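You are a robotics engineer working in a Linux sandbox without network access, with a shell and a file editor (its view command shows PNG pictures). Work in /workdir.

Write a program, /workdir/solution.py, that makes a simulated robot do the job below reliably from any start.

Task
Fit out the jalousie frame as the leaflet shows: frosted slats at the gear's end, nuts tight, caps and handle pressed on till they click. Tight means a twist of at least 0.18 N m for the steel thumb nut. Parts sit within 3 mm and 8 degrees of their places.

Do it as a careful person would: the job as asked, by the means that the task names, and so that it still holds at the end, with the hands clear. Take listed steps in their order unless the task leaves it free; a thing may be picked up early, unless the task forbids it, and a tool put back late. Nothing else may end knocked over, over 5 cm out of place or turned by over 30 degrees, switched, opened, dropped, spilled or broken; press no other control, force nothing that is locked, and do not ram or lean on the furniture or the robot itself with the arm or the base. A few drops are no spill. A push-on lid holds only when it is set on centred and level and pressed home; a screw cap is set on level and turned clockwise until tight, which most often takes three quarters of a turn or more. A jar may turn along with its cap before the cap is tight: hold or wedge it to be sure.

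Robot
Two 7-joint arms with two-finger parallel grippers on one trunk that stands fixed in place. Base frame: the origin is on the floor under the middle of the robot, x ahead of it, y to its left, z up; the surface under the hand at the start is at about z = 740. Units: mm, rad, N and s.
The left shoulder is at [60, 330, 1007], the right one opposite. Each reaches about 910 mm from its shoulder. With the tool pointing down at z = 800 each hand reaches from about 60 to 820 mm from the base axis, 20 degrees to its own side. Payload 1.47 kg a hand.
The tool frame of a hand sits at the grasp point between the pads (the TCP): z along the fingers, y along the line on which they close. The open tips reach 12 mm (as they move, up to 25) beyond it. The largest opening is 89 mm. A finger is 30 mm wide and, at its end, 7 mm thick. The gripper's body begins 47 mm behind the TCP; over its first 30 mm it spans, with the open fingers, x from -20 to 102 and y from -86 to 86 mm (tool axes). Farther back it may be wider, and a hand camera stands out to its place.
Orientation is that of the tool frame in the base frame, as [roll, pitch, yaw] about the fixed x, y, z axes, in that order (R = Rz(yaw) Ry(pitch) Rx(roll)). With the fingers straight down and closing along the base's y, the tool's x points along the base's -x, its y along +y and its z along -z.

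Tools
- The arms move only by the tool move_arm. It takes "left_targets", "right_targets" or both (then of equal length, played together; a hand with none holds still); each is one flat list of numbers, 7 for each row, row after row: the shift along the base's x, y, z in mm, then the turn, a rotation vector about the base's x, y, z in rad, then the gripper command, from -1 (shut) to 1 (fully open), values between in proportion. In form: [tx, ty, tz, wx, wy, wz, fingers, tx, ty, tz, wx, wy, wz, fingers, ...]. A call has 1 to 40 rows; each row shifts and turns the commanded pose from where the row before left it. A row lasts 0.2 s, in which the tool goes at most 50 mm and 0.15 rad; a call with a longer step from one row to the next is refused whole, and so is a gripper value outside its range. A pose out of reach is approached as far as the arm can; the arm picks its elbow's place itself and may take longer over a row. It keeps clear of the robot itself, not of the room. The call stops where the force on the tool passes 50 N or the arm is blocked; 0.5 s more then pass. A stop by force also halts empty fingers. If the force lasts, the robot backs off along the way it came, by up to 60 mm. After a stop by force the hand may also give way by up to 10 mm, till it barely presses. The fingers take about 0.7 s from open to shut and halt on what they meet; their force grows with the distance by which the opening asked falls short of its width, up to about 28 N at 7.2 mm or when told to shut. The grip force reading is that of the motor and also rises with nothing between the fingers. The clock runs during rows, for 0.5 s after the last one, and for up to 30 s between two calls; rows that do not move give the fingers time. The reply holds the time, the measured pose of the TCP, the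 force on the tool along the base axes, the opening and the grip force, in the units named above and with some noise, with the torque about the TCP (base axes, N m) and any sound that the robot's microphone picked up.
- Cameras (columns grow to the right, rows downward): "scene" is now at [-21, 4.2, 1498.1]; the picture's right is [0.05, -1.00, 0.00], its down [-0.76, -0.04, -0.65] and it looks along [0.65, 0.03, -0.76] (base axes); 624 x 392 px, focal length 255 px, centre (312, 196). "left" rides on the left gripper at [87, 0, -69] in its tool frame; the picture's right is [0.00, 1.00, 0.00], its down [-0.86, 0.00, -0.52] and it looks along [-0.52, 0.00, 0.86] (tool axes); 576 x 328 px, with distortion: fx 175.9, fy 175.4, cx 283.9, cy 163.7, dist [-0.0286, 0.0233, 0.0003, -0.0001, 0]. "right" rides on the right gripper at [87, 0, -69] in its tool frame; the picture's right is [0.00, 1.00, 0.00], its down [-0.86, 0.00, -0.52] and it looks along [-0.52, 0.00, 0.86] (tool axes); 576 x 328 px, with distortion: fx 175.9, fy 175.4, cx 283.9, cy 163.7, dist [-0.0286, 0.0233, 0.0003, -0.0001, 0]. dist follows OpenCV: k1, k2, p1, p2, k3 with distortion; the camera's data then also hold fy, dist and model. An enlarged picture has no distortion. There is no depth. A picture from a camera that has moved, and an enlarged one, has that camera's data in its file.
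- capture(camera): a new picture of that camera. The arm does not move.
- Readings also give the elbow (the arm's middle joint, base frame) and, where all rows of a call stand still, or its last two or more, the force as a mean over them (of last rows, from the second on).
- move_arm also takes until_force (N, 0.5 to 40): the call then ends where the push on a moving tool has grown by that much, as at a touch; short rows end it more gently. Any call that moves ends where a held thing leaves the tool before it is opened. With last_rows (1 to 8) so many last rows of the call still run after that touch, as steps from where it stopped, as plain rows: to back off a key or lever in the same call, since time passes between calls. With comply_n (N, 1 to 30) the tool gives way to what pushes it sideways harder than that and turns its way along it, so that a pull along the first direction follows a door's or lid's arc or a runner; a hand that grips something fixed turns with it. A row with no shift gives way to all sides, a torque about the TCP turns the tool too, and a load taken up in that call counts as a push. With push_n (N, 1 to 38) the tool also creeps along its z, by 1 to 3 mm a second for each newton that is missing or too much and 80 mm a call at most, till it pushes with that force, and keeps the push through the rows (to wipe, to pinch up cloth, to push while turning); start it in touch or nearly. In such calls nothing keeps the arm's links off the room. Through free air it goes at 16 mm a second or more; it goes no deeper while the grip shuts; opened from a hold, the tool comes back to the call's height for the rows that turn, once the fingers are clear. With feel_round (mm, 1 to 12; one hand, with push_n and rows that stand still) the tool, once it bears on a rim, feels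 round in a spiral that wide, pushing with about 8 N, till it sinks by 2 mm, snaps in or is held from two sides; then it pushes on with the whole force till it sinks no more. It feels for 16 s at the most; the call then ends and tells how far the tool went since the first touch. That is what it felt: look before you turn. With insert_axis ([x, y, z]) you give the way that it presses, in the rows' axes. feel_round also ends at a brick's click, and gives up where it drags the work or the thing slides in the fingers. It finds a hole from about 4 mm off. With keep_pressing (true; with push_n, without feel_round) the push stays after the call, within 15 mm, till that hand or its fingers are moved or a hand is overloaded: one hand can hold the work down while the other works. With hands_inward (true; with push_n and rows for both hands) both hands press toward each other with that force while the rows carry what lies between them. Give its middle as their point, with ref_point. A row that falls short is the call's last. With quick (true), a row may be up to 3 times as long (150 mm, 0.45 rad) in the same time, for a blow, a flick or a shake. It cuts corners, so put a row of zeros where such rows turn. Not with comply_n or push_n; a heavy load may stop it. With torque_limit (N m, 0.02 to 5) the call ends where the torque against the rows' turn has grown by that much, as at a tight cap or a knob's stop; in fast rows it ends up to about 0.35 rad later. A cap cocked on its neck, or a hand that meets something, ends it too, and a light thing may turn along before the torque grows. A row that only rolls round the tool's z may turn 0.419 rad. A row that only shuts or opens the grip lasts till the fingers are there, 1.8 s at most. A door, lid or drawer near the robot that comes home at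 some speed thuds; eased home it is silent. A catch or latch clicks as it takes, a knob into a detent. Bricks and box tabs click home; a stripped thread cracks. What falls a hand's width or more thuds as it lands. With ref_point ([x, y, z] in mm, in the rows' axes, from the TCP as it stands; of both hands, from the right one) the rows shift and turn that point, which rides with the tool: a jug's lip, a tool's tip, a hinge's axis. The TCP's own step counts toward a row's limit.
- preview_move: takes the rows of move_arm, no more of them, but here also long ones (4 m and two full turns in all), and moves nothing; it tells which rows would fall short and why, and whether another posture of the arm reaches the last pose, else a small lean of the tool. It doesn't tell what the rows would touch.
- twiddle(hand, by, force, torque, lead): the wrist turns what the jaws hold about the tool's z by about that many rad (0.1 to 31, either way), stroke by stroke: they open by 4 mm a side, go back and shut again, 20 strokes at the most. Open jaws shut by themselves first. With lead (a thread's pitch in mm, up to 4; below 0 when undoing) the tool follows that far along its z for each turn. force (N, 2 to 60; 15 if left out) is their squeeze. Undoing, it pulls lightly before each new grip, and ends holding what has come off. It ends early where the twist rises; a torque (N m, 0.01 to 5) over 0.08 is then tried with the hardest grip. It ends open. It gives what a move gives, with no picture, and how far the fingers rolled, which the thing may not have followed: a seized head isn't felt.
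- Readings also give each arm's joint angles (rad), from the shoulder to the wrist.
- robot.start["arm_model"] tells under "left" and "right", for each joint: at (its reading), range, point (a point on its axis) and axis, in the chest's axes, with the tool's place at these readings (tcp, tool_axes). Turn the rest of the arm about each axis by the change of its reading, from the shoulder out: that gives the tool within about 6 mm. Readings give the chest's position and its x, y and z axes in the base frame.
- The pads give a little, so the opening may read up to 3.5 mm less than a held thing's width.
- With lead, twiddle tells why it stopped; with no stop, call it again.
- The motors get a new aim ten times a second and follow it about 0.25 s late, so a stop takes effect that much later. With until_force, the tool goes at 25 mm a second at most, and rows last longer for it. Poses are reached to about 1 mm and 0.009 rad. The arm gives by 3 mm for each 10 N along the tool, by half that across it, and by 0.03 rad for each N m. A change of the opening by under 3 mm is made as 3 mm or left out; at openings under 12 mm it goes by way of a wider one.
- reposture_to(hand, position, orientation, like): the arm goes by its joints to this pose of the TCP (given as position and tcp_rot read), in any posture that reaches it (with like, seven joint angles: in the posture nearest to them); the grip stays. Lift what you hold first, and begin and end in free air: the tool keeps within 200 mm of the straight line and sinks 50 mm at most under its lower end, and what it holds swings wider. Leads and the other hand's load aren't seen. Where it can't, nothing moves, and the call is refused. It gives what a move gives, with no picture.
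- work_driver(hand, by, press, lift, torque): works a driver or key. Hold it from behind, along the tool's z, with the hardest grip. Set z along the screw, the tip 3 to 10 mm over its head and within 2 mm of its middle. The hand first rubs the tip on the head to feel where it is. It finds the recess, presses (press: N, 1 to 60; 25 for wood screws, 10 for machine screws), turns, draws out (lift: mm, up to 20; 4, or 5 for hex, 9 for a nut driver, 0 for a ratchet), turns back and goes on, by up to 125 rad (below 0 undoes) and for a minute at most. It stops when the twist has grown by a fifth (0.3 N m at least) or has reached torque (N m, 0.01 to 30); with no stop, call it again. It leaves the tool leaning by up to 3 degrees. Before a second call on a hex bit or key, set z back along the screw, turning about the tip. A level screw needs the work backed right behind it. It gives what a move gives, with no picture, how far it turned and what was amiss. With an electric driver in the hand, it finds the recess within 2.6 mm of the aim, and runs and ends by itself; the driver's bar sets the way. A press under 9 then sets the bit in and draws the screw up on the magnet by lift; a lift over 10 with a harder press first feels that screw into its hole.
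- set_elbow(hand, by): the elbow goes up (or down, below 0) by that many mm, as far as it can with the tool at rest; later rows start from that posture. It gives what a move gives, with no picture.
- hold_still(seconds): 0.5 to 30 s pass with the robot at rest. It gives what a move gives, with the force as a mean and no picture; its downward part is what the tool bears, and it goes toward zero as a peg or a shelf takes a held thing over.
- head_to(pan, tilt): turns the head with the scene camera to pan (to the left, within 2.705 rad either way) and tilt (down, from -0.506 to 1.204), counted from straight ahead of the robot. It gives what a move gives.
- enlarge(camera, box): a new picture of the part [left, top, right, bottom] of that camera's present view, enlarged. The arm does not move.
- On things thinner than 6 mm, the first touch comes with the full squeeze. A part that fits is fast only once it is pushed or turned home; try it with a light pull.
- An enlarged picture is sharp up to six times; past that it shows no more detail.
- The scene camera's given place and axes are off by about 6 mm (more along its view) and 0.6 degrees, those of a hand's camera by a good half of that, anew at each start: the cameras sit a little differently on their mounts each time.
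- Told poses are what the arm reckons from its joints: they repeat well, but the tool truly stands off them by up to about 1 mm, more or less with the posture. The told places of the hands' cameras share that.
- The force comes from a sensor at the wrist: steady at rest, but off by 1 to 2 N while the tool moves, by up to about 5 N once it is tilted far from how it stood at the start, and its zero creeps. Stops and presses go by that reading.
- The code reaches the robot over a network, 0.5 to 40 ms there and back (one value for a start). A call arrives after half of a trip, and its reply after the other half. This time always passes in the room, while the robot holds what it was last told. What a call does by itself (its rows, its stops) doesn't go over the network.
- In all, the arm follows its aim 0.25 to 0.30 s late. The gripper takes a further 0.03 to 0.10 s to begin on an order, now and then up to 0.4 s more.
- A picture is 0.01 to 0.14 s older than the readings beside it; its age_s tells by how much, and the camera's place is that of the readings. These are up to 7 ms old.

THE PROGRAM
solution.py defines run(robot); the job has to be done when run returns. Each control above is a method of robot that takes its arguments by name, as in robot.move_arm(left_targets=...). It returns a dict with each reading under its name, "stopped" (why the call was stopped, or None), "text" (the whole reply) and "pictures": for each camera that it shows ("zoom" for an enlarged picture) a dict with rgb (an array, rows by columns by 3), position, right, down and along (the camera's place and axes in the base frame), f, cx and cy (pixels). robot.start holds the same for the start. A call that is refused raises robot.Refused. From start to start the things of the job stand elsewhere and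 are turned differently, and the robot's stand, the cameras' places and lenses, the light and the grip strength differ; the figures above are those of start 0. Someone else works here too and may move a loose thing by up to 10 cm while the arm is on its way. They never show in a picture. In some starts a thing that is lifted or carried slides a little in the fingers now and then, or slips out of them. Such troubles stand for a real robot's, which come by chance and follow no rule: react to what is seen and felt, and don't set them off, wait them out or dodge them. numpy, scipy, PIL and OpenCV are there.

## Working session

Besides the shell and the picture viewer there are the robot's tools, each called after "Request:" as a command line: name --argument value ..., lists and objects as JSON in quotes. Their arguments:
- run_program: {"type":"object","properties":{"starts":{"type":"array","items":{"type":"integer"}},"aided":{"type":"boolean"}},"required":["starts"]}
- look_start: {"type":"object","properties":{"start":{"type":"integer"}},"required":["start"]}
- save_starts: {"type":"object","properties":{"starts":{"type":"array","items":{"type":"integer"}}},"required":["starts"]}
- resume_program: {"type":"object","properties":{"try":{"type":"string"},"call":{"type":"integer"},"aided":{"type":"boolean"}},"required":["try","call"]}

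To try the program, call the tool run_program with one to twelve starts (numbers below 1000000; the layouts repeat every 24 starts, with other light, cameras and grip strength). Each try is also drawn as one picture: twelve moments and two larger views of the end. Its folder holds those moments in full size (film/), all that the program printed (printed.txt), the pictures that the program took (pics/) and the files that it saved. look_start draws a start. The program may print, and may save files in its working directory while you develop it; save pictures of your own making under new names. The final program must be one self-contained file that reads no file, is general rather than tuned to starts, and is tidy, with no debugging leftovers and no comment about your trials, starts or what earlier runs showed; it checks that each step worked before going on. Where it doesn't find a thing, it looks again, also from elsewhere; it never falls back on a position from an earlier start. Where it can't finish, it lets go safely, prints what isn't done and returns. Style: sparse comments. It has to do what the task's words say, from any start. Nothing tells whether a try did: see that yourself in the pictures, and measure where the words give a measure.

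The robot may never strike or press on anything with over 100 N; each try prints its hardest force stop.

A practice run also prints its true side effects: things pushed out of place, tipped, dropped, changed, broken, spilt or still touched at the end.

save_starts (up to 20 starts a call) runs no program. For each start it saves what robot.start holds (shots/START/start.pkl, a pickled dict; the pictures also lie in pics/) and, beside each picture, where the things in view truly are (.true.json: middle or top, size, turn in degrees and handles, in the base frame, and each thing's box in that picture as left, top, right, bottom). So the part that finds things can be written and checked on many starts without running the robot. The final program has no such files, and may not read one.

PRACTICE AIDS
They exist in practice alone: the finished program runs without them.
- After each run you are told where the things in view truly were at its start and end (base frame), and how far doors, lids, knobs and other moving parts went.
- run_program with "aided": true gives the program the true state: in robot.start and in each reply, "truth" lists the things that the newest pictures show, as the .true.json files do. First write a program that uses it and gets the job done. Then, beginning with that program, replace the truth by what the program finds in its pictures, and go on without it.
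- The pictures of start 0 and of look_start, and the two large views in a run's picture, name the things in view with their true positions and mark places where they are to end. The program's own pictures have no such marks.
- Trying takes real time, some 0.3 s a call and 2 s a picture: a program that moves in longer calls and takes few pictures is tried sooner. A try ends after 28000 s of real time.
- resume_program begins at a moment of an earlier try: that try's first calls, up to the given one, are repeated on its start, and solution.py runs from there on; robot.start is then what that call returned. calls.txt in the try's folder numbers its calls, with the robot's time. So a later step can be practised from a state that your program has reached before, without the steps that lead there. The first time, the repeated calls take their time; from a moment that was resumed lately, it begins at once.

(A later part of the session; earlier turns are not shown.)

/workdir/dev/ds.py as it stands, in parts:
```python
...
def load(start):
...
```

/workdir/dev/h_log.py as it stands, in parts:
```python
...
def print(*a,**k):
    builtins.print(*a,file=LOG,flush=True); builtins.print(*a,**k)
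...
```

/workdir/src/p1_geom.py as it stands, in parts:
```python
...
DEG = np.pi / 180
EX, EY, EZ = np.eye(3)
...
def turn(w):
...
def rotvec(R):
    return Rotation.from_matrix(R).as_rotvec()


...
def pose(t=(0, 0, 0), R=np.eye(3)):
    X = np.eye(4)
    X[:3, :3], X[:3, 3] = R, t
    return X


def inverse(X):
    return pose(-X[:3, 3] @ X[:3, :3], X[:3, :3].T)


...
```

```bash
cd /workdir; cat src/p6_job.py
```

```text
# The job

# Heights over the table: of a part's middle when it is home, and of the top of what takes it.
SEATS = {'slat': 51.3, 'bar': 44.5, 'cap': 58, 'spindle': 36, 'housing': 33.5, 'nut': 41.3, 'handle': 65}
MOUTHS = {'slat': 72, 'bar': 62, 'cap': 62, 'spindle': 20, 'housing': 64, 'nut': 40, 'handle': 64}
LYING = {'cap': 90, 'nut': 76, 'spindle': 90, 'handle': 112}
CLICKING = ('cap', 'handle')
THREAD, TIGHT, PRESS = 6.0, 0.3, 44


class Job(Scene):
    def __init__(self, robot):
        super().__init__(robot)
        self.rack_pulled = False

    def take(self, arm, part, grasp, pick):
        """Grips a part, after a last look from just above."""
        height = part.top + 30 - TABLE - headroom(pick.T, grasp.width)
        hover = raised(arm, pick.T, pick.T[2, 3] + height)
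        self.travel(arm, hover, pick.q)
        photo, others = arm.photo(part.place, 0.85 * SPANS[part.kind]), self.solids(part)
        X = refine(part.shape, part.X, [photo], [2, 2, 0.2], [0.005, 0.005, 0.03], (3, 2, 1.5, 1, 1), others)
        score = merit(part.kind, X, [photo], others)
        self.note('hover', round(score, 2), X[:3, 3] - part.place, rotvec(X[:3, :3] @ part.X[:3, :3].T) / DEG)
        if score < (0.3 if part.misses else 0.62 * part.score):
            raise Trouble(f'the {part.kind} has moved')
        T, part.X = X @ inverse(part.X) @ pick.T, X
        arm.open_to(grasp.width + pick.slack)
        stopped = arm.line(moved(T, (height - 24) * EZ), 12) or arm.line(T, 3, until_force=4)
        if not stopped or norm(arm.X[:3, 3] - T[:3, 3]) < 2.5:
            arm.open_to(0)
            self.note('grip', arm.width, grasp.width, arm.X[:3, 3] - T[:3, 3], arm.force)
            if -5 < arm.width - grasp.width < min(1 + grasp.width / 15, 3) and arm.width > 2.5:
                arm.part, arm.grasp, arm.pick, arm.gripped = part, grasp, pick, min(arm.width, grasp.width)
                arm.hold = moved(inverse(grasp.tool), (T[:3, 3] - arm.X[:3, 3]) @ T[:3, :3] * [1, 0, 1])
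                pick.T = arm.X
                return
            arm.open_to(grasp.width + pick.slack)
        arm.line(hover, 10)
        raise Trouble(f'the {part.kind} was missed')

    def lift(self, arm):
        arm.part.fast, arm.part.turned = False, 0
        stopped = arm.shift(15 * EZ, 5) or arm.line(raised(arm, arm.aim, arm.aim[2, 3] + 60), 12)
        if stopped:
            raise Trouble(stopped)

    def release(self, arm, slack):
        arm.part.X, arm.part = arm.X @ arm.hold, None
        arm.open_to(arm.grasp.width + slack)
        arm.shift(-22 * arm.aim[:3, 2], 8)
        arm.line(raised(arm, arm.aim, arm.aim[2, 3] + 38), 15)

    def check_hold(self, arm):
        """Sees how the part really lies in the fingers. Returns the picture."""
        part = arm.part
        photo = arm.photo((arm.X @ arm.hold)[:3, 3] - 15 * EZ, SPANS[part.kind])
        T = arm.X
        X = T @ arm.hold
        pads = out_of(X, arm.grasp.middle)
        level = np.c_[np.cross(T[:3, 1], EZ), T[:3, 1], EZ]
        slides = list(itertools.product((0,), (0, 4, 9, 15, 21), (0, -0.15, 0.15)))
        tried = []
        for along, sag, twist in slides + [(along, 0, 0) for along in (-8, -4, 4, 8)]:
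            Q = turn(T[:3, 1] * twist)
            Y = pose(pads + Q @ (X[:3, 3] - pads) + level @ [along, 0, -sag], Q @ X[:3, :3])
            Y = refine(part.shape, Y, [photo], [1, 0.7, 2], [0.015, 0.06, 0.015], (4, 3, 2, 1.5, 1, 1), axes=level)
            tried.append((merit(part.kind, Y, [photo]) - 0.04 * bool(along or sag or twist), Y))
        score, Y = best_first(tried)[0]
        twist = rotvec(Y[:3, :3] @ X[:3, :3].T) @ T[:3, 1]
        self.note('held', round(score, 2), Y[:3, 3] - X[:3, 3], round(twist / DEG, 1), arm.width)
        if abs(twist) < (1.5 if part.kind == 'slat' else 3) * DEG:
            twist = 0
        if score > 0.3:
            arm.hold = inverse(T) @ pose(Y[:3, 3], turn(T[:3, 1] * twist) @ X[:3, :3])
        return photo

    def frame_error(self, arm, photo):
        """How far the frame lies from where this arm reckons it, in this posture."""
        others = [(part.shape, arm.X @ arm.hold if part is arm.part else part.X) for part in self.parts]
        F = refine(FRAME, arm.frame, [photo], [0.7, 0.7, 0.1], [1e-4, 1e-4, 0.001], (2.5, 2, 1.5, 1, 1), others)
        return (F[:3, 3] - arm.frame[:3, 3]) * [1, 1, 0]

    def insert(self, arm, place):
        """Lowers the held part into its seat by feel."""
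        kind, goal = arm.part.kind, place.T @ inverse(arm.grasp.tool)
        up, entry = goal[:3, 2], TABLE + MOUTHS[kind] - lowest(kind, goal)
        hover = raised(arm, place.T, place.T[2, 3] + entry + 22)
        self.travel(arm, hover, place.q)
        for _ in range(3):
            error = self.frame_error(arm, self.check_hold(arm))
            G = moved(goal, error)
            T = G @ inverse(arm.hold)
            left = lambda: ((arm.X @ arm.hold)[:3, 3] - G[:3, 3]) @ up
            enough = entry - 5 if kind in CLICKING else THREAD + 2.5 if kind == 'nut' else 3
            arm.line(moved(T, (entry + 3) * up), 5, wait=1)
            for stage in range(5):
                if stage in (2, 4):
                    arm.rows([np.zeros(6)] * 2, push_n=8, feel_round=3, insert_axis=(-up).tolist())
                else:
                    arm.shift(-(left() + 4) * up, 2 if left() > 20 else 1.2, until_force=4 if stage == 0 else 8)
                self.note('down', stage, error, (arm.X @ arm.hold)[:3, 3] - G[:3, 3], arm.force, arm.width)
                if left() < enough:
                    return
            arm.shift((entry + 4 - left()) * up, 4)
            arm.line(hover, 6)
        raise Trouble(f'the {kind} does not go in')

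    def tighten(self, arm):
        """Runs the held nut down. One that binds early is cocked, and is undone again."""
        nut = arm.part
        for _ in range(4):
            reply = self.link.call('twiddle', hand=arm.side, by=15, force=15, torque=TIGHT, lead=1.0)
            nut.turned += reply['fingers rolled']
            self.note('twiddle', nut.turned, arm.X[:3, 3], reply['stopped'])
            if reply['stopped']:
                break
        if 'torque' in (reply['stopped'] or ''):
            nut.fast = (arm.X @ arm.hold)[2, 3] < TABLE + SEATS['nut'] + THREAD / 2 + 1
            if not nut.fast:
                self.link.call('twiddle', hand=arm.side, by=-min(nut.turned + 4, 31), force=30, lead=-1.0)
        arm.aim = arm.X

    def press(self, arm, part, shunned):
        """Presses on a part's top with shut fingertips, not in a pose that has failed. Returns the pose."""
        top = np.r_[part.place[:2], part.top]
        leans = [(pointing(yaw * DEG, lean * DEG), min(lean * 1.3, 13))
                 for yaw in range(0, 360, 15) for lean in range(0, 56, 5)]
        T = np.array([pose(top - R @ [-side, 0, tip_reach(0)], R) for R, side in leans])
        costs = 3 * strain(arm, T, 0) + sum(5 * (T[:, :3, 0] @ U[:3, 0] > 0.8) for U in shunned)
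        push = Planner(self.obstacles(part)).cheapest(arm, costs, T, 0, (2,))
        if not push:
            raise Trouble(f'there is no way to press the {part.kind}')
        arm.open_to(0)
        self.travel(arm, raised(arm, push.T, push.T[2, 3] + 32), push.q)
        arm.line(moved(push.T, 8 * EZ), 12, wait=3)
        self.note('press', push.T[:3, 2], push.T[:3, 0], arm.stretch(push.T))
        part.fast = arm.bear_down(PRESS, push.T[2, 3] - 9)
        arm.line(moved(push.T, 12 * EZ), 5)
        arm.line(raised(arm, arm.aim, arm.aim[2, 3] + 40), 20)
        arm.open_to(50)
        return push.T

    def inspect(self, arm, part, G):
        """Sees where a part is that should be at G."""
        if norm(arm.X[:3, 3] - G[:3, 3]) < 170:
            photo, others = arm.photo(G[:3, 3], SPANS[part.kind]), self.solids(part)
            error, play = self.frame_error(arm, photo), [0.15, 0.15 + (part.kind == 'slat'), 2]
            fits = [refine(part.shape, moved(G, error + rise * EZ), [photo], play, [0.01, 0.01, 0.03], (2, 1.5, 1, 1),
                           others) for rise in (0, 3, 6, 10)]
            score, X = best_first([(merit(part.kind, X, [photo], others), moved(X, -error)) for X in fits])[0]
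            self.note('check', round(score, 2), X[:3, 3] - G[:3, 3], rotvec(X[:3, :3] @ G[:3, :3].T) / DEG)
            if score > SURE and abs(X[2, 3] - G[2, 3]) < (4 if part.kind in CLICKING and not part.fast else 2.2):
                part.X = X
                return
        self.examine(arm, part)

    def secure(self, arm, part, G):
        """Checks a part at its seat and presses it on if it is to click. Tells whether it is home."""
        pressed = []
        while True:
            self.inspect(arm, part, G)
            aside, rise, twist = part.off(G)
            if aside > 2.9 or rise > 7 or twist > 6 * DEG:
                return False
            if part.kind not in CLICKING or part.fast or len(pressed) == 3:
                return rise < 2.8 and (part.fast or part.kind not in CLICKING + ('nut',))
            pressed.append(self.press(arm, part, pressed))

    def set_down(self, arm, place):
        goal = place.T @ inverse(arm.grasp.tool)
        self.travel(arm, raised(arm, place.T, place.T[2, 3] + 40), place.q)
        self.check_hold(arm)
        T = goal @ inverse(arm.hold)
        arm.line(moved(T, 6 * EZ), 10, wait=1)
        arm.line(moved(T, -5 * EZ), 1, until_force=2.5)
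        self.note('set down', arm.X[:3, 3] - T[:3, 3])
        self.release(arm, place.slack)

    def patch(self, part, arms):
        """A free spot on the table within easy reach of the arms."""
        points, room = self.obstacles(part)[:, :2], 150 if part.kind == 'bar' else 100
        spots = [out_of(self.frame, np.array([x, y, 0]))[:2]
                 for x in range(-300, 0, 20) for y in range(-560, 400, 20) if x < -180 or abs(y) > 200]
        effort = lambda p: max(abs(norm(p - arm.shoulder[:2]) - 520) + abs(p[1] - arm.shoulder[1]) / 4 for arm in arms)
        return max(spots, key=lambda p: min(norm(points - p).min(), room) - effort(p) / 5)

    def rests(self, planner, part, mover, fitter, goals):
        """Lists of goals (cost, pose) on the table from which the fitter can go on, the best list first."""
        kind, patch = part.kind, self.patch(part, (mover, fitter))

        def around(tilt, roll=0):
            span = 360 if tilt % 180 else 1 if kind in ROUND else 180
            return [(0, laid(kind, patch, turn(yaw * DEG * EZ) @ tilted(tilt, roll), TABLE)) for yaw in range(0, span, 30)]

        def onward(poses, goals, steepest):
            plans = [(planner.plan(fitter, Part(kind, X), goals, steepest), X) for _, X in poses]
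            return [(found[0], X) for found, X in plans if found]

        if goals and kind != 'slat':
            if kind != 'spindle' or part.tilt < 0.3:
                yield around(0) if kind in ROUND else onward(around(0), goals, STEEPEST[kind])
            if kind == 'nut':
                yield onward(around(LYING[kind]), around(0), 180)
            elif kind in LYING:
                yield onward(around(LYING[kind]), goals, STEEPEST[kind])
        if kind != 'slat' and (not goals or norm(patch - part.place[:2]) > 60):
            yield around(*min(RESTING[kind], key=lambda rest: abs(rest[0] * DEG - part.tilt)))

    def choose(self, part, fitter, mover, goals):
        """A plan that takes the part to a goal, or else nearer to that, and whether it does the first."""
        planner = Planner(self.obstacles(part))
        found = goals and mover is fitter and planner.plan(fitter, part, goals, STEEPEST[part.kind])
        if found:
            return found, True
        for rests in filter(None, self.rests(planner, part, mover, fitter, goals)):
            found = planner.plan(mover, part, rests) or planner.plan(mover, part, rests, rough=True)
            if found:
                return found, False
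        return None, False

    def pull_rack(self, arm, slats):
        """Draws the rack a little nearer by its nearest slat."""
        slat = min(slats, key=lambda part: norm(part.place - arm.shoulder))
        self.examine(arm, slat)
        found = Planner(self.obstacles(slat)).plan(arm, slat, [(0, slat.X)], 20)
        if self.rack_pulled or not found:
            raise Trouble('a slat is out of reach')
        self.take(arm, slat, *found[1:3])
        self.rack_pulled, before = True, arm.X[:3, 3]
        arm.shift(38 * slat.X[:3, 0] * np.sign(into(slat.X, arm.shoulder)[0]), 2, until_force=25)
        shift = (arm.X[:3, 3] - before) * [0.9, 0.9, 0]
        self.note('pulled', shift, arm.force)
        self.fixtures['rack'] = RACK, moved(self.fixtures['rack'][1], shift)
        for part in slats:
            part.X = moved(part.X, shift)
        self.release(arm, found[2].slack)

    def advance(self, arm, part, goals):
        """Takes a part to its seat, or else lays it ready for that. With no goals it is only cleared away."""
        near = norm((part.place - arm.shoulder)[:2]) < 740 or part.place[1] * arm.sign > 0
        kind, mover = part.kind, arm if near else self.other(arm)
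        self.examine(mover, part)
        found, final = self.choose(part, arm, mover, goals)
        if not found:
            return self.make_room(mover, part, goals)
        cost, grasp, pick, place = found
        self.note('plan', kind, mover.side, 'final' if final else 'stage', 'cost %.1f leans %.0f/%.0f w %d slack %d/%d' % (cost, angle(pick.T[:3, 2], -EZ) / DEG, angle(place.T[:3, 2], -EZ) / DEG, grasp.width, pick.slack, place.slack), into(grasp.tool, grasp.middle), grasp.middle, place.T[:3, 3], place.T[:3, 2])
        self.take(mover, part, grasp, pick)
        if not final:
            self.lift(mover)
            return self.set_down(mover, place)
        aside, rise, _ = part.off(goals[0][1])
        # A light pull tells whether a part on its seat has already taken hold.
        if aside < 3 and kind in CLICKING + ('nut',) and not part.fast and arm.shift(4 * EZ, 0.5, until_force=4):
            part.fast = kind in CLICKING
        else:
            self.lift(arm)
            clicks = self.link.clicks
            self.insert(arm, place)
            part.fast = kind in CLICKING and self.link.clicks > clicks
        if kind == 'nut':
            self.tighten(arm)
        self.release(arm, place.slack)

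    def make_room(self, arm, part, goals):
        loose = [p for p in self.parts if not p.fitted and (p.kind == 'slat') == (part.kind == 'slat')]
        crowd = [p for p in loose if p is not part and gap(p.shape, p.X, part.points, 90) < 90]
        if part.kind == 'slat':
            self.pull_rack(arm, loose)
        elif crowd and goals:
            self.advance(arm, min(crowd, key=lambda p: gap(p.shape, p.X, part.points, 90)), None)
        else:
            raise Trouble(f'there is no way to grip the {part.kind}')

    def recover(self):
        """Frees the hands after a mishap. What is still held goes back to where it was taken."""
        for arm in self.arms:
            arm.aim, arm.gripped, part = arm.X, 0, arm.part
            if part:
                if arm.width > 2.5 and free_room(arm, arm.joints, self.obstacles(part)) > 8:
                    with contextlib.suppress(Trouble):
                        self.travel(arm, raised(arm, arm.pick.T, arm.pick.T[2, 3] + 65), arm.pick.q)
                        arm.line(moved(arm.pick.T, 50 * EZ), 5)
                    arm.shift((TABLE - lowest(part.kind, arm.X @ arm.hold) - 3) * EZ, 2, until_force=4)
                lost = arm.width < 2.5
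                self.release(arm, 8)
                if lost:
                    part.X = laid(part.kind, part.place, part.X[:3, :3], self.heights(part.points).max())

    def fetch(self, kind, frosted, G):
        """The loose part to use for the seat G."""
        for _ in range(2):
            if self.lacks(kind):
                self.search()
            loose = [p for p in self.parts if p.kind == kind and p.frosted == frosted and not p.fitted]
            if loose:
                return min(loose, key=lambda p: norm(p.place - G[:3, 3]) + 300 * p.tilt + 999 * (p.score < SURE))
            self.doubts.clear()
            self.parts = [p for p in self.parts if p.fitted or p.kind != kind]
        raise Trouble(f'the {kind} is nowhere to be seen')

    def fit(self, arm, kind, x, y):
        G = arm.frame @ pose([x, y, SEATS[kind]], turn((kind == 'handle') * np.pi / 2 * EZ))
        goals, part = [(0, G)], None
        if kind == 'slat':
            # At the edge of reach a slat may go in leaning.
            mouth = moved(G, (TABLE + MOUTHS[kind] - 6 - G[2, 3]) * EZ)
            goals += [(3 + a, mouth @ pose(R=turn(-a * DEG * EY)) @ pose([0, 0, 27.5])) for a in (2, 4, 6, 8)]
        for _ in range(14):
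            if part not in self.parts:
                part = self.fetch(kind, kind == 'slat' and x < 0, G)
            strays = [p for p in self.parts if p is not part and not p.fitted and p.misses < 3 and (
                gap(FINE[kind], G, p.points) < 10 or (np.abs(into(self.frame, p.place)[:2]) < [140, 160]).all())]
            busy = (strays + [part])[0]
            try:
                if strays:
                    self.advance(self.right, busy, None)
                elif part.off(G)[0] < 15 and self.secure(arm, part, G):
                    part.X, part.fitted = G, True
                    return
                else:
                    self.advance(arm, part, goals)
            except Trouble as trouble:
                print(f'Trying again: {trouble}.')
                busy.misses += 1
                self.recover()
                if busy.misses % 2 == 0 or busy not in self.parts:
                    self.search()
        raise Trouble(f'the {kind} could not be fitted')


def run(robot):
    job = Job(robot)
    left, right = job.arms
    steps = [(left, 'slat', x, 0) for x in ROWS]
    steps += [(arm, 'bar', 0, arm.sign * PIN_Y) for arm in (right, left)]
    steps += [(arm, 'cap', x, arm.sign * PIN_Y) for arm in (right, left) for x in (90, -90)]
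    steps += [(right, kind, GEAR[0] + x, GEAR[1])
              for kind, x in (('spindle', 0), ('housing', 0), ('nut', STUD_X), ('nut', -STUD_X), ('handle', 0))]
    try:
        job.get_bearings()
        job.search()
        while steps:
            job.note('=====', steps[0][0].side, *steps[0][1:])
            job.fit(*steps[0])
            steps.pop(0)
        print('The jalousie is fitted out.')
    except Trouble as trouble:
        print(f'Stopped: {trouble}. Not done: {", ".join(step[1] for step in steps)}.')
    with contextlib.suppress(Trouble):
        job.recover()
    for arm in job.arms:
        with contextlib.suppress(Trouble):
            job.park(arm)
```

```bash
cd /workdir; cat dev/h_log.py; echo ------; cat dev/rec.py; echo ------; cat dev/t_scan.py; echo -----; cat dev/t_bar.py; echo ----; cat dev/h_rec.py; ls runs; cat dev/t_show.py; cat dev/mont.py
```

```text
import time, builtins
np.set_printoptions(precision=2,suppress=True,linewidth=200)
LOG=open('log.txt','w')
def print(*a,**k):
    builtins.print(*a,file=LOG,flush=True); builtins.print(*a,**k)
def note(self,*a): builtins.print('[%6.1f %3d cpu %3.0f]'%(self.readings['t'],NCALL[0],time.process_time()),*a,file=LOG,flush=True)
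Link.note=note
Scene.note=lambda self,*a: self.link.note(*a)
_call=Link.call
NCALL=[0]
def call(self,name,**a):
    try: r=_call(self,name,**a)
    except Trouble as e:
        self.note('    < REFUSED',e); raise
    NCALL[0]+=1
    if (r['stopped'] and 'as much as was asked' not in r['stopped']) or 'out of reach' in r['text'] or 'heard' in r['text']:
        self.note('    <',name,{k:v for k,v in a.items() if 'targets' not in k and k not in('like','position','orientation','insert_axis')},'|',' / '.join(l for l in r['text'].splitlines() if not l.startswith(('left_','right_','chest','head pan','left joints','right joints','t:')))[:500])
    return r
Link.call=call
------
from ds import *
import json
class Fake:
    Refused=RuntimeError
    def __init__(s): s.start=pickle.load(open('/workdir/shots/0/start.pkl','rb'))
VERB=[int(os.environ.get('V',0))]
def note(self,*a):
    if VERB[0]: print('[%3.0f]'%time.process_time(),*a,flush=True)
Scene.note=note
def rec(start):
    d=pickle.load(open(sorted(glob.glob(f'/workdir/runs/*_start{start}/data.pkl'))[-1],'rb'))
    job=Job(Fake()); L={'scene':job.lens,'left':job.left.lens,'right':job.right.lens}
    for k,(e,g) in d['lens'].items(): L[k].error,L[k].grey=e,g
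    job.fixtures={'frame':(FRAME,d['fix']['frame']),'leaflet':(LEAFLET,d['fix']['leaflet'])}
    def ph(x):
        p=dict(x['pic']); p['rgb']=cv2.imdecode(p['rgb'],1)
        bl=[(hand_shape(w),X) for X,w in x['hands'].values()] if x['cam']=='scene' else [(hand_outline(x['hands'][x['cam']][1]),x['hands'][x['cam']][0])]
        return Photo(p,L[x['cam']],bl)
    d['get']=lambda tag:[ph(x) for x in d['data'] if x['tag']==tag]
    d['tags']=list(dict.fromkeys(x['tag'] for x in d['data']))
    d['T']=json.load(open(f'/workdir/dev/truth{start%24}.json'))['T']
    return job,d
def report(job,T):
    for k in COUNTS:
        Tk=[x for x in T if NAMES.get(x['name'])==k]; o=[]
        for p in [p for p in job.parts if p.kind==k]:
            e=[norm(np.array(x['centre'])-p.place) for x in Tk]; t=Tk[np.argmin(e)]
            o.append('%.2f%s%s'%(p.score,'*%.0f'%min(e)+('(t%.0f/%d)'%(p.tilt/DEG,t['tilt']) if abs(p.tilt/DEG-t['tilt'])>6 else '') if min(e)<22 else 'FALSE(%.0f,%.0f)'%tuple(p.place[:2]),' COLOUR' if k=='slat' and p.frosted!=('frost' in t['name']) else ''))
        print('  ',k,*o,'MISSING'*(len(o)<len(Tk)),end=';')
    print(flush=True)
------
from rec import *
for s in map(int,sys.argv[1:]):
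    job,d=rec(s); t=time.time()
    job.scan(d['get']('tile'),out_of(job.frame,np.array([-20,-20,0])),np.array([400,675]))
    e=lambda n,m:job.fixtures[n][1][:2,3]-[x for x in d['T'] if x['name']==m][0]['centre'][:2] if n in job.fixtures else None
    print(s,'%.0fs'%(time.time()-t),'rack',e('rack','slat holder'),'board',e('board','fittings board')); report(job,d['T'])
-----
from rec import *
for s in map(int,sys.argv[1:]):
    job,d=rec(s); ph=d['get']('tile'); T=d['T']
    def tp(t): return pose(np.array(t['centre'],float),turn((t['yaw']+90)*DEG*EZ))
    B=tp([x for x in T if x['name']=='fittings board'][0]); B[2,3]=TABLE; job.fixtures['board']=BOARD,B
    B=tp([x for x in T if x['name']=='slat holder'][0]); B[2,3]=TABLE; job.fixtures['rack']=RACK,B
    bl=[(BOARD_TRIM if shape is BOARD else shape, X) for shape, X in job.fixtures.values()]
    bars=[moved(tp(x),.5*EZ) for x in T if 'bar' in x['name']]
    print(s,'true',[(b[:2,3],round(merit('bar',refine(FINE['bar'],b,squarest(ph,b[:3,3]),[2,2,.1],.02,(2,1.5,1)),squarest(ph,b[:3,3]),list(job.fixtures.values())),2)) for b in bars])
    for z,b2 in((0,bl),(20,bl),(20,[b for b in bl if b[0] is not BOARD_TRIM])):
        sheet=Sheet(ph,out_of(job.frame,np.array([-20,-20,z])),np.array([400,675]),1.6,130,b2)
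        f=distinct(sheet.search([(FINE['bar'], np.eye(4))], attitudes('bar', TABLE+z*.8), 3), 6, 20)
        print('  ',z,*['%.2f(%.0f,%.0f y%.0f)'%(sc,*X[:2,3],rotvec(X[:3,:3])[2]/DEG) for sc,X in f])
----

import pickle, glob, json
NAMES={'worm spindle':'spindle','gear housing':'housing','keeper cap':'cap','steel thumb nut':'nut','tee handle':'handle','link bar':'bar','frosted glass slat':'slat','green glass slat':'slat'}
def run(robot):
    job=Job(robot); data=[]; truth={}; tag=['bearings']
    raw=job.link.enlarge
    def enl(camera,optics,q,span):
        p=raw(camera,optics,q,span)
        for t in job.link.readings.get('truth',[]): truth[(t['name'],tuple(t['centre']))]=t
        pp=dict(p); pp['rgb']=cv2.imencode('.png',p['rgb'])[1]
        data.append(dict(pic=pp,cam=camera,tag=tag[0],hands={a.side:(a.X,round(a.width)) for a in job.arms}))
        return p
    job.link.enlarge=enl
    job.get_bearings()
    tag[0]='tile'
    for arm in job.arms: job.park(arm)
    for x in (-290, -20, 240):
        for y in (-520, -190, 150, 480): job.overview(out_of(job.frame, np.array([x, y, 0])), 520)
    for t in list(truth.values()):
        k=NAMES.get(t['name']); c=np.array(t['centre'],float); R=turn((t['yaw']+90)*DEG*EZ)
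        if k: job.parts.append(Part(k,pose(c+[0,0,.5*(k=='slat')],R@turn(t['tilt']*DEG*EX)),1,'frosted' in t['name']))
    arm=job.left
    for part in [p for p in job.parts if p.kind=='slat']:
        tag[0]=('slat',tuple(part.place),part.frosted)
        side=110 if part.place[1] < arm.shoulder[1] else -110
        for offset in ((-10,0,230),(-50,side,220)): job.look(arm,part.place,offset,430)
    if int(robot.start['pictures']['scene']['rgb'].sum())%3==0:
        for y in (480,160,-160,-480):
            for x in (-280,-40,200):
                spot=out_of(job.frame,np.array([x,y,0])); tag[0]=('sweep',tuple(spot))
                try: job.look(job.left if spot[1] > 0 else job.right, spot, (-20, 0, 380), 620)
                except Trouble as e: print(e,spot)
    pickle.dump(dict(data=data,truth=list(truth.values()),fix={k:v[1] for k,v in job.fixtures.items()},
        lens={k:(l.error,l.grey) for k,l in(('scene',job.lens),('left',job.left.lens),('right',job.right.lens))}),open('data.pkl','wb'))
002_start1
003_start0
004_start0
005_start0
006_start0
007_start0
008_start0
009_start1
010_start1
011_start0
011_start10
011_start11
011_start2
011_start3
011_start4
011_start5
011_start6
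011_start7
011_start8
011_start9
012_start0
013_start0
014_start0
015_start0
016_start0
016_start1
016_start4
016_start5
017_start0
017_start17
017_start4
017_start5
018_start0
018_start16
019_start24
019_start27
019_start28
019_start29
019_start31
019_start34
019_start36
019_start37
019_start39
019_start40
019_start41
019_start43
from rec import *
ims=[]
for s in map(int,sys.argv[1:]):
    job,d=rec(s); ph=d['get']('tile')
    for n in('fittings board','slat holder'):
        c=np.array([x for x in d['T'] if x['name']==n][0]['centre'],float)
        ims.append(squarest(ph,c)[0].rgb)
grid(ims,2)
import sys, glob
from PIL import Image, ImageDraw
def mont(files,out,cols=3,rot=0,scale=1.0,label=True):
    ims=[Image.open(f).convert('RGB') for f in files]
    if rot: ims=[i.rotate(rot,expand=True) for i in ims]
    if scale!=1: ims=[i.resize((int(i.width*scale),int(i.height*scale)),Image.LANCZOS) for i in ims]
    w=max(i.width for i in ims); h=max(i.height for i in ims)
    rows=(len(ims)+cols-1)//cols
    M=Image.new('RGB',(w*cols,h*rows))
    for k,i in enumerate(ims):
        if label: ImageDraw.Draw(i).text((3,3),files[k].split('/')[-1],fill=(255,255,0))
        M.paste(i,((k%cols)*w,(k//cols)*h))
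    M.save(out)
if __name__=='__main__':
    import argparse
    a=argparse.ArgumentParser(); a.add_argument('files',nargs='+'); a.add_argument('-o',default='/workdir/pics/m.png'); a.add_argument('-c',type=int,default=3); a.add_argument('-r',type=int,default=0); a.add_argument('-s',type=float,default=1)
    a=a.parse_args(); mont(a.files,a.o,a.c,a.r,a.s)
```

View /workdir/start0/pics/000_scene.png

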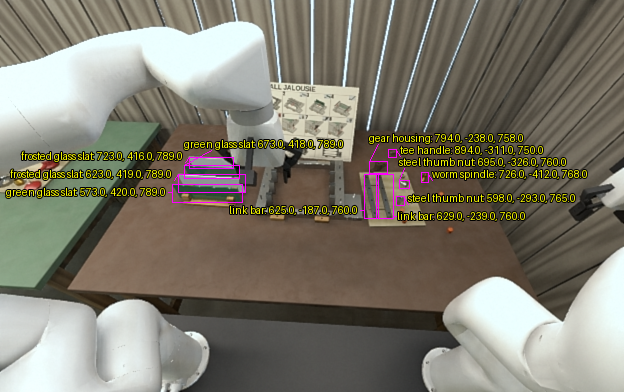

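```bash
cd /workdir/dev; cat ds.py; cat > t_where.py <<'E'
from rec import *
for s in range(20):
    T=json.load(open(f'/workdir/dev/truth{s}.json'))['T']
    def tp(t): return pose(np.array(t['centre'],float),turn((t['yaw']+90)*DEG*EZ))
    B=tp([x for x in T if x['name']=='fittings board'][0])
    R=tp([x for x in T if x['name']=='slat holder'][0])
    o=[]
    for t in T:
        if 'bar' in t['name']:
            X=inverse(B)@tp(t); o.append('(%.0f,%.0f,z%.0f y%.0f t%d)'%(*X[:2,3],t['centre'][2],rotvec(X[:3,:3])[2]/DEG,t['tilt']))
    print(s,'board',B[:2,3],round(rotvec(B[:3,:3])[2]/DEG),'rack',R[:2,3],round(rotvec(R[:3,:3])[2]/DEG),*o)
E
OMP_NUM_THREADS=1 python3 t_where.py
```

```text
import pickle, glob, sys, time, os
_src=''.join(open('/workdir/src/'+f).read() for f in sorted(os.listdir('/workdir/src')) if f.startswith('p') and f.endswith('.py'))
exec(compile(_src,'src','exec'))
sys.path.insert(0,'/workdir/dev')
from PIL import Image
np.set_printoptions(precision=2,suppress=True,linewidth=170)
def load(start):
    f=sorted(glob.glob(f'/workdir/runs/01[0-2]_start{start}/data.pkl'))[-1]
    d=pickle.load(open(f,'rb')); lens={c:Lens() for c in('left','right','scene')}
    for x in d['data']:
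        p=dict(x['pic']); p['rgb']=cv2.imdecode(p['rgb'],1)
        x['ph']=Photo(p,lens[x['cam']],[(hand_outline(x['width']),x['X'])] if x['cam']!='scene' else [])
    d['lens']=lens
    d['get']=lambda tag,cam=None:[x['ph'] for x in d['data'] if x['tag']==tag and cam in(None,x['cam'])]
    return d
def overlay(ph,items,scale=1.5,colour=(0,255,0)):
    im=cv2.resize(np.ascontiguousarray(ph.rgb),None,fx=scale,fy=scale,interpolation=cv2.INTER_CUBIC)
    for shape,X in items:
        P,T=shape.outline(into(X,ph.camera[:3,3])); P=out_of(X,P); P=P[ph.shows(P)]
        for u,v in ph.project(P): cv2.circle(im,(int(((u+.5)*scale-.5)*8),int(((v+.5)*scale-.5)*8)),4,colour,-1,cv2.LINE_AA,3)
    return im
def grid(ims,cols,out='/workdir/pics/m.png'):
    h=max(i.shape[0] for i in ims); w=max(i.shape[1] for i in ims); rows=(len(ims)+cols-1)//cols
    M=np.zeros((h*rows,w*cols,3),np.uint8)
    for k,i in enumerate(ims): M[k//cols*h:k//cols*h+i.shape[0],k%cols*w:k%cols*w+i.shape[1]]=i
    Image.fromarray(M).save(out)
NAMES={'worm spindle':'spindle','gear housing':'housing','keeper cap':'cap','steel thumb nut':'nut','tee handle':'handle','link bar':'bar','frosted glass slat':'slat','green glass slat':'slat'}
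0 board [ 631. -265.] 4 rack [648. 418.] -2 (-1,78,z760 y0 t0) (-0,26,z760 y0 t0)
1 board [ 735. -345.] 0 rack [609. 325.] 3 (0,78,z760 y0 t0) (0,26,z760 y0 t0)
2 board [ 685. -295.] 0 rack [612. 400.] -8 (0,78,z760 y0 t0) (0,26,z760 y0 t0)
3 board [ 710. -385.] 4 rack [656. 316.] -10 (0,77,z760 y0 t0) (1,25,z760 y0 t0)
4 board [ 685. -395.] 0 rack [660. 340.] 10 (0,74,z760 y4 t0) (0,26,z760 y0 t0)
5 board [ 697. -311.] 1 rack [613. 410.] 13 (0,78,z760 y0 t0) (0,26,z760 y0 t0)
6 board [ 685. -345.] 0 rack [668. 340.] 12 (0,78,z760 y0 t0) (0,26,z760 y0 t0)
7 board [ 685. -295.] 0 rack [753. 419.] -27 (0,75,z760 y3 t0) (0,26,z760 y0 t0)
8 board [ 685. -295.] 0 rack [711. 417.] 8 (0,78,z760 y0 t0) (0,26,z760 y0 t0)
9 board [ 685. -395.] 0 rack [632. 303.] -21 (0,78,z760 y0 t0) (0,26,z760 y0 t0)
10 board [ 707. -365.] 0 rack [594. 361.] 32 (0,78,z760 y0 t0) (0,26,z760 y0 t0)
11 board [ 687. -279.] 5 rack [631. 395.] 19 (-0,78,z760 y0 t0) (-1,26,z760 y0 t0)
12 board [ 689.19 -273.47] -2 rack [666.5 432. ] 14 (0,78,z760 y0 t0) (-0,26,z760 y0 t0)
13 board [ 735. -245.] 0 rack [731.25 492.5 ] 24 (0,78,z760 y0 t0) (0,26,z760 y0 t0)
14 board [ 685. -295.] 0 rack [709.  431.5] -22 (0,78,z760 y0 t0) (0,26,z760 y0 t0)
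15 board [ 685. -245.] 0 rack [627.5 479. ] -7 (0,78,z760 y0 t0) (0,26,z760 y0 t0)
16 board [ 685. -295.] 0 rack [677. 413.] 31 (0,78,z760 y0 t0) (0,26,z760 y0 t0)
17 board [ 702. -183.] 0 rack [625. 497.] -27 (0,78,z760 y0 t0) (0,26,z760 y0 t0)
18 board [ 685. -295.] 0 rack [665.  391.5] 17 (0,78,z760 y0 t0) (0,26,z760 y0 t0)
19 board [ 732.81 -278.97] 2 rack [622. 425.] 2 (-0,78,z760 y0 t0) (0,26,z760 y0 t0)
```

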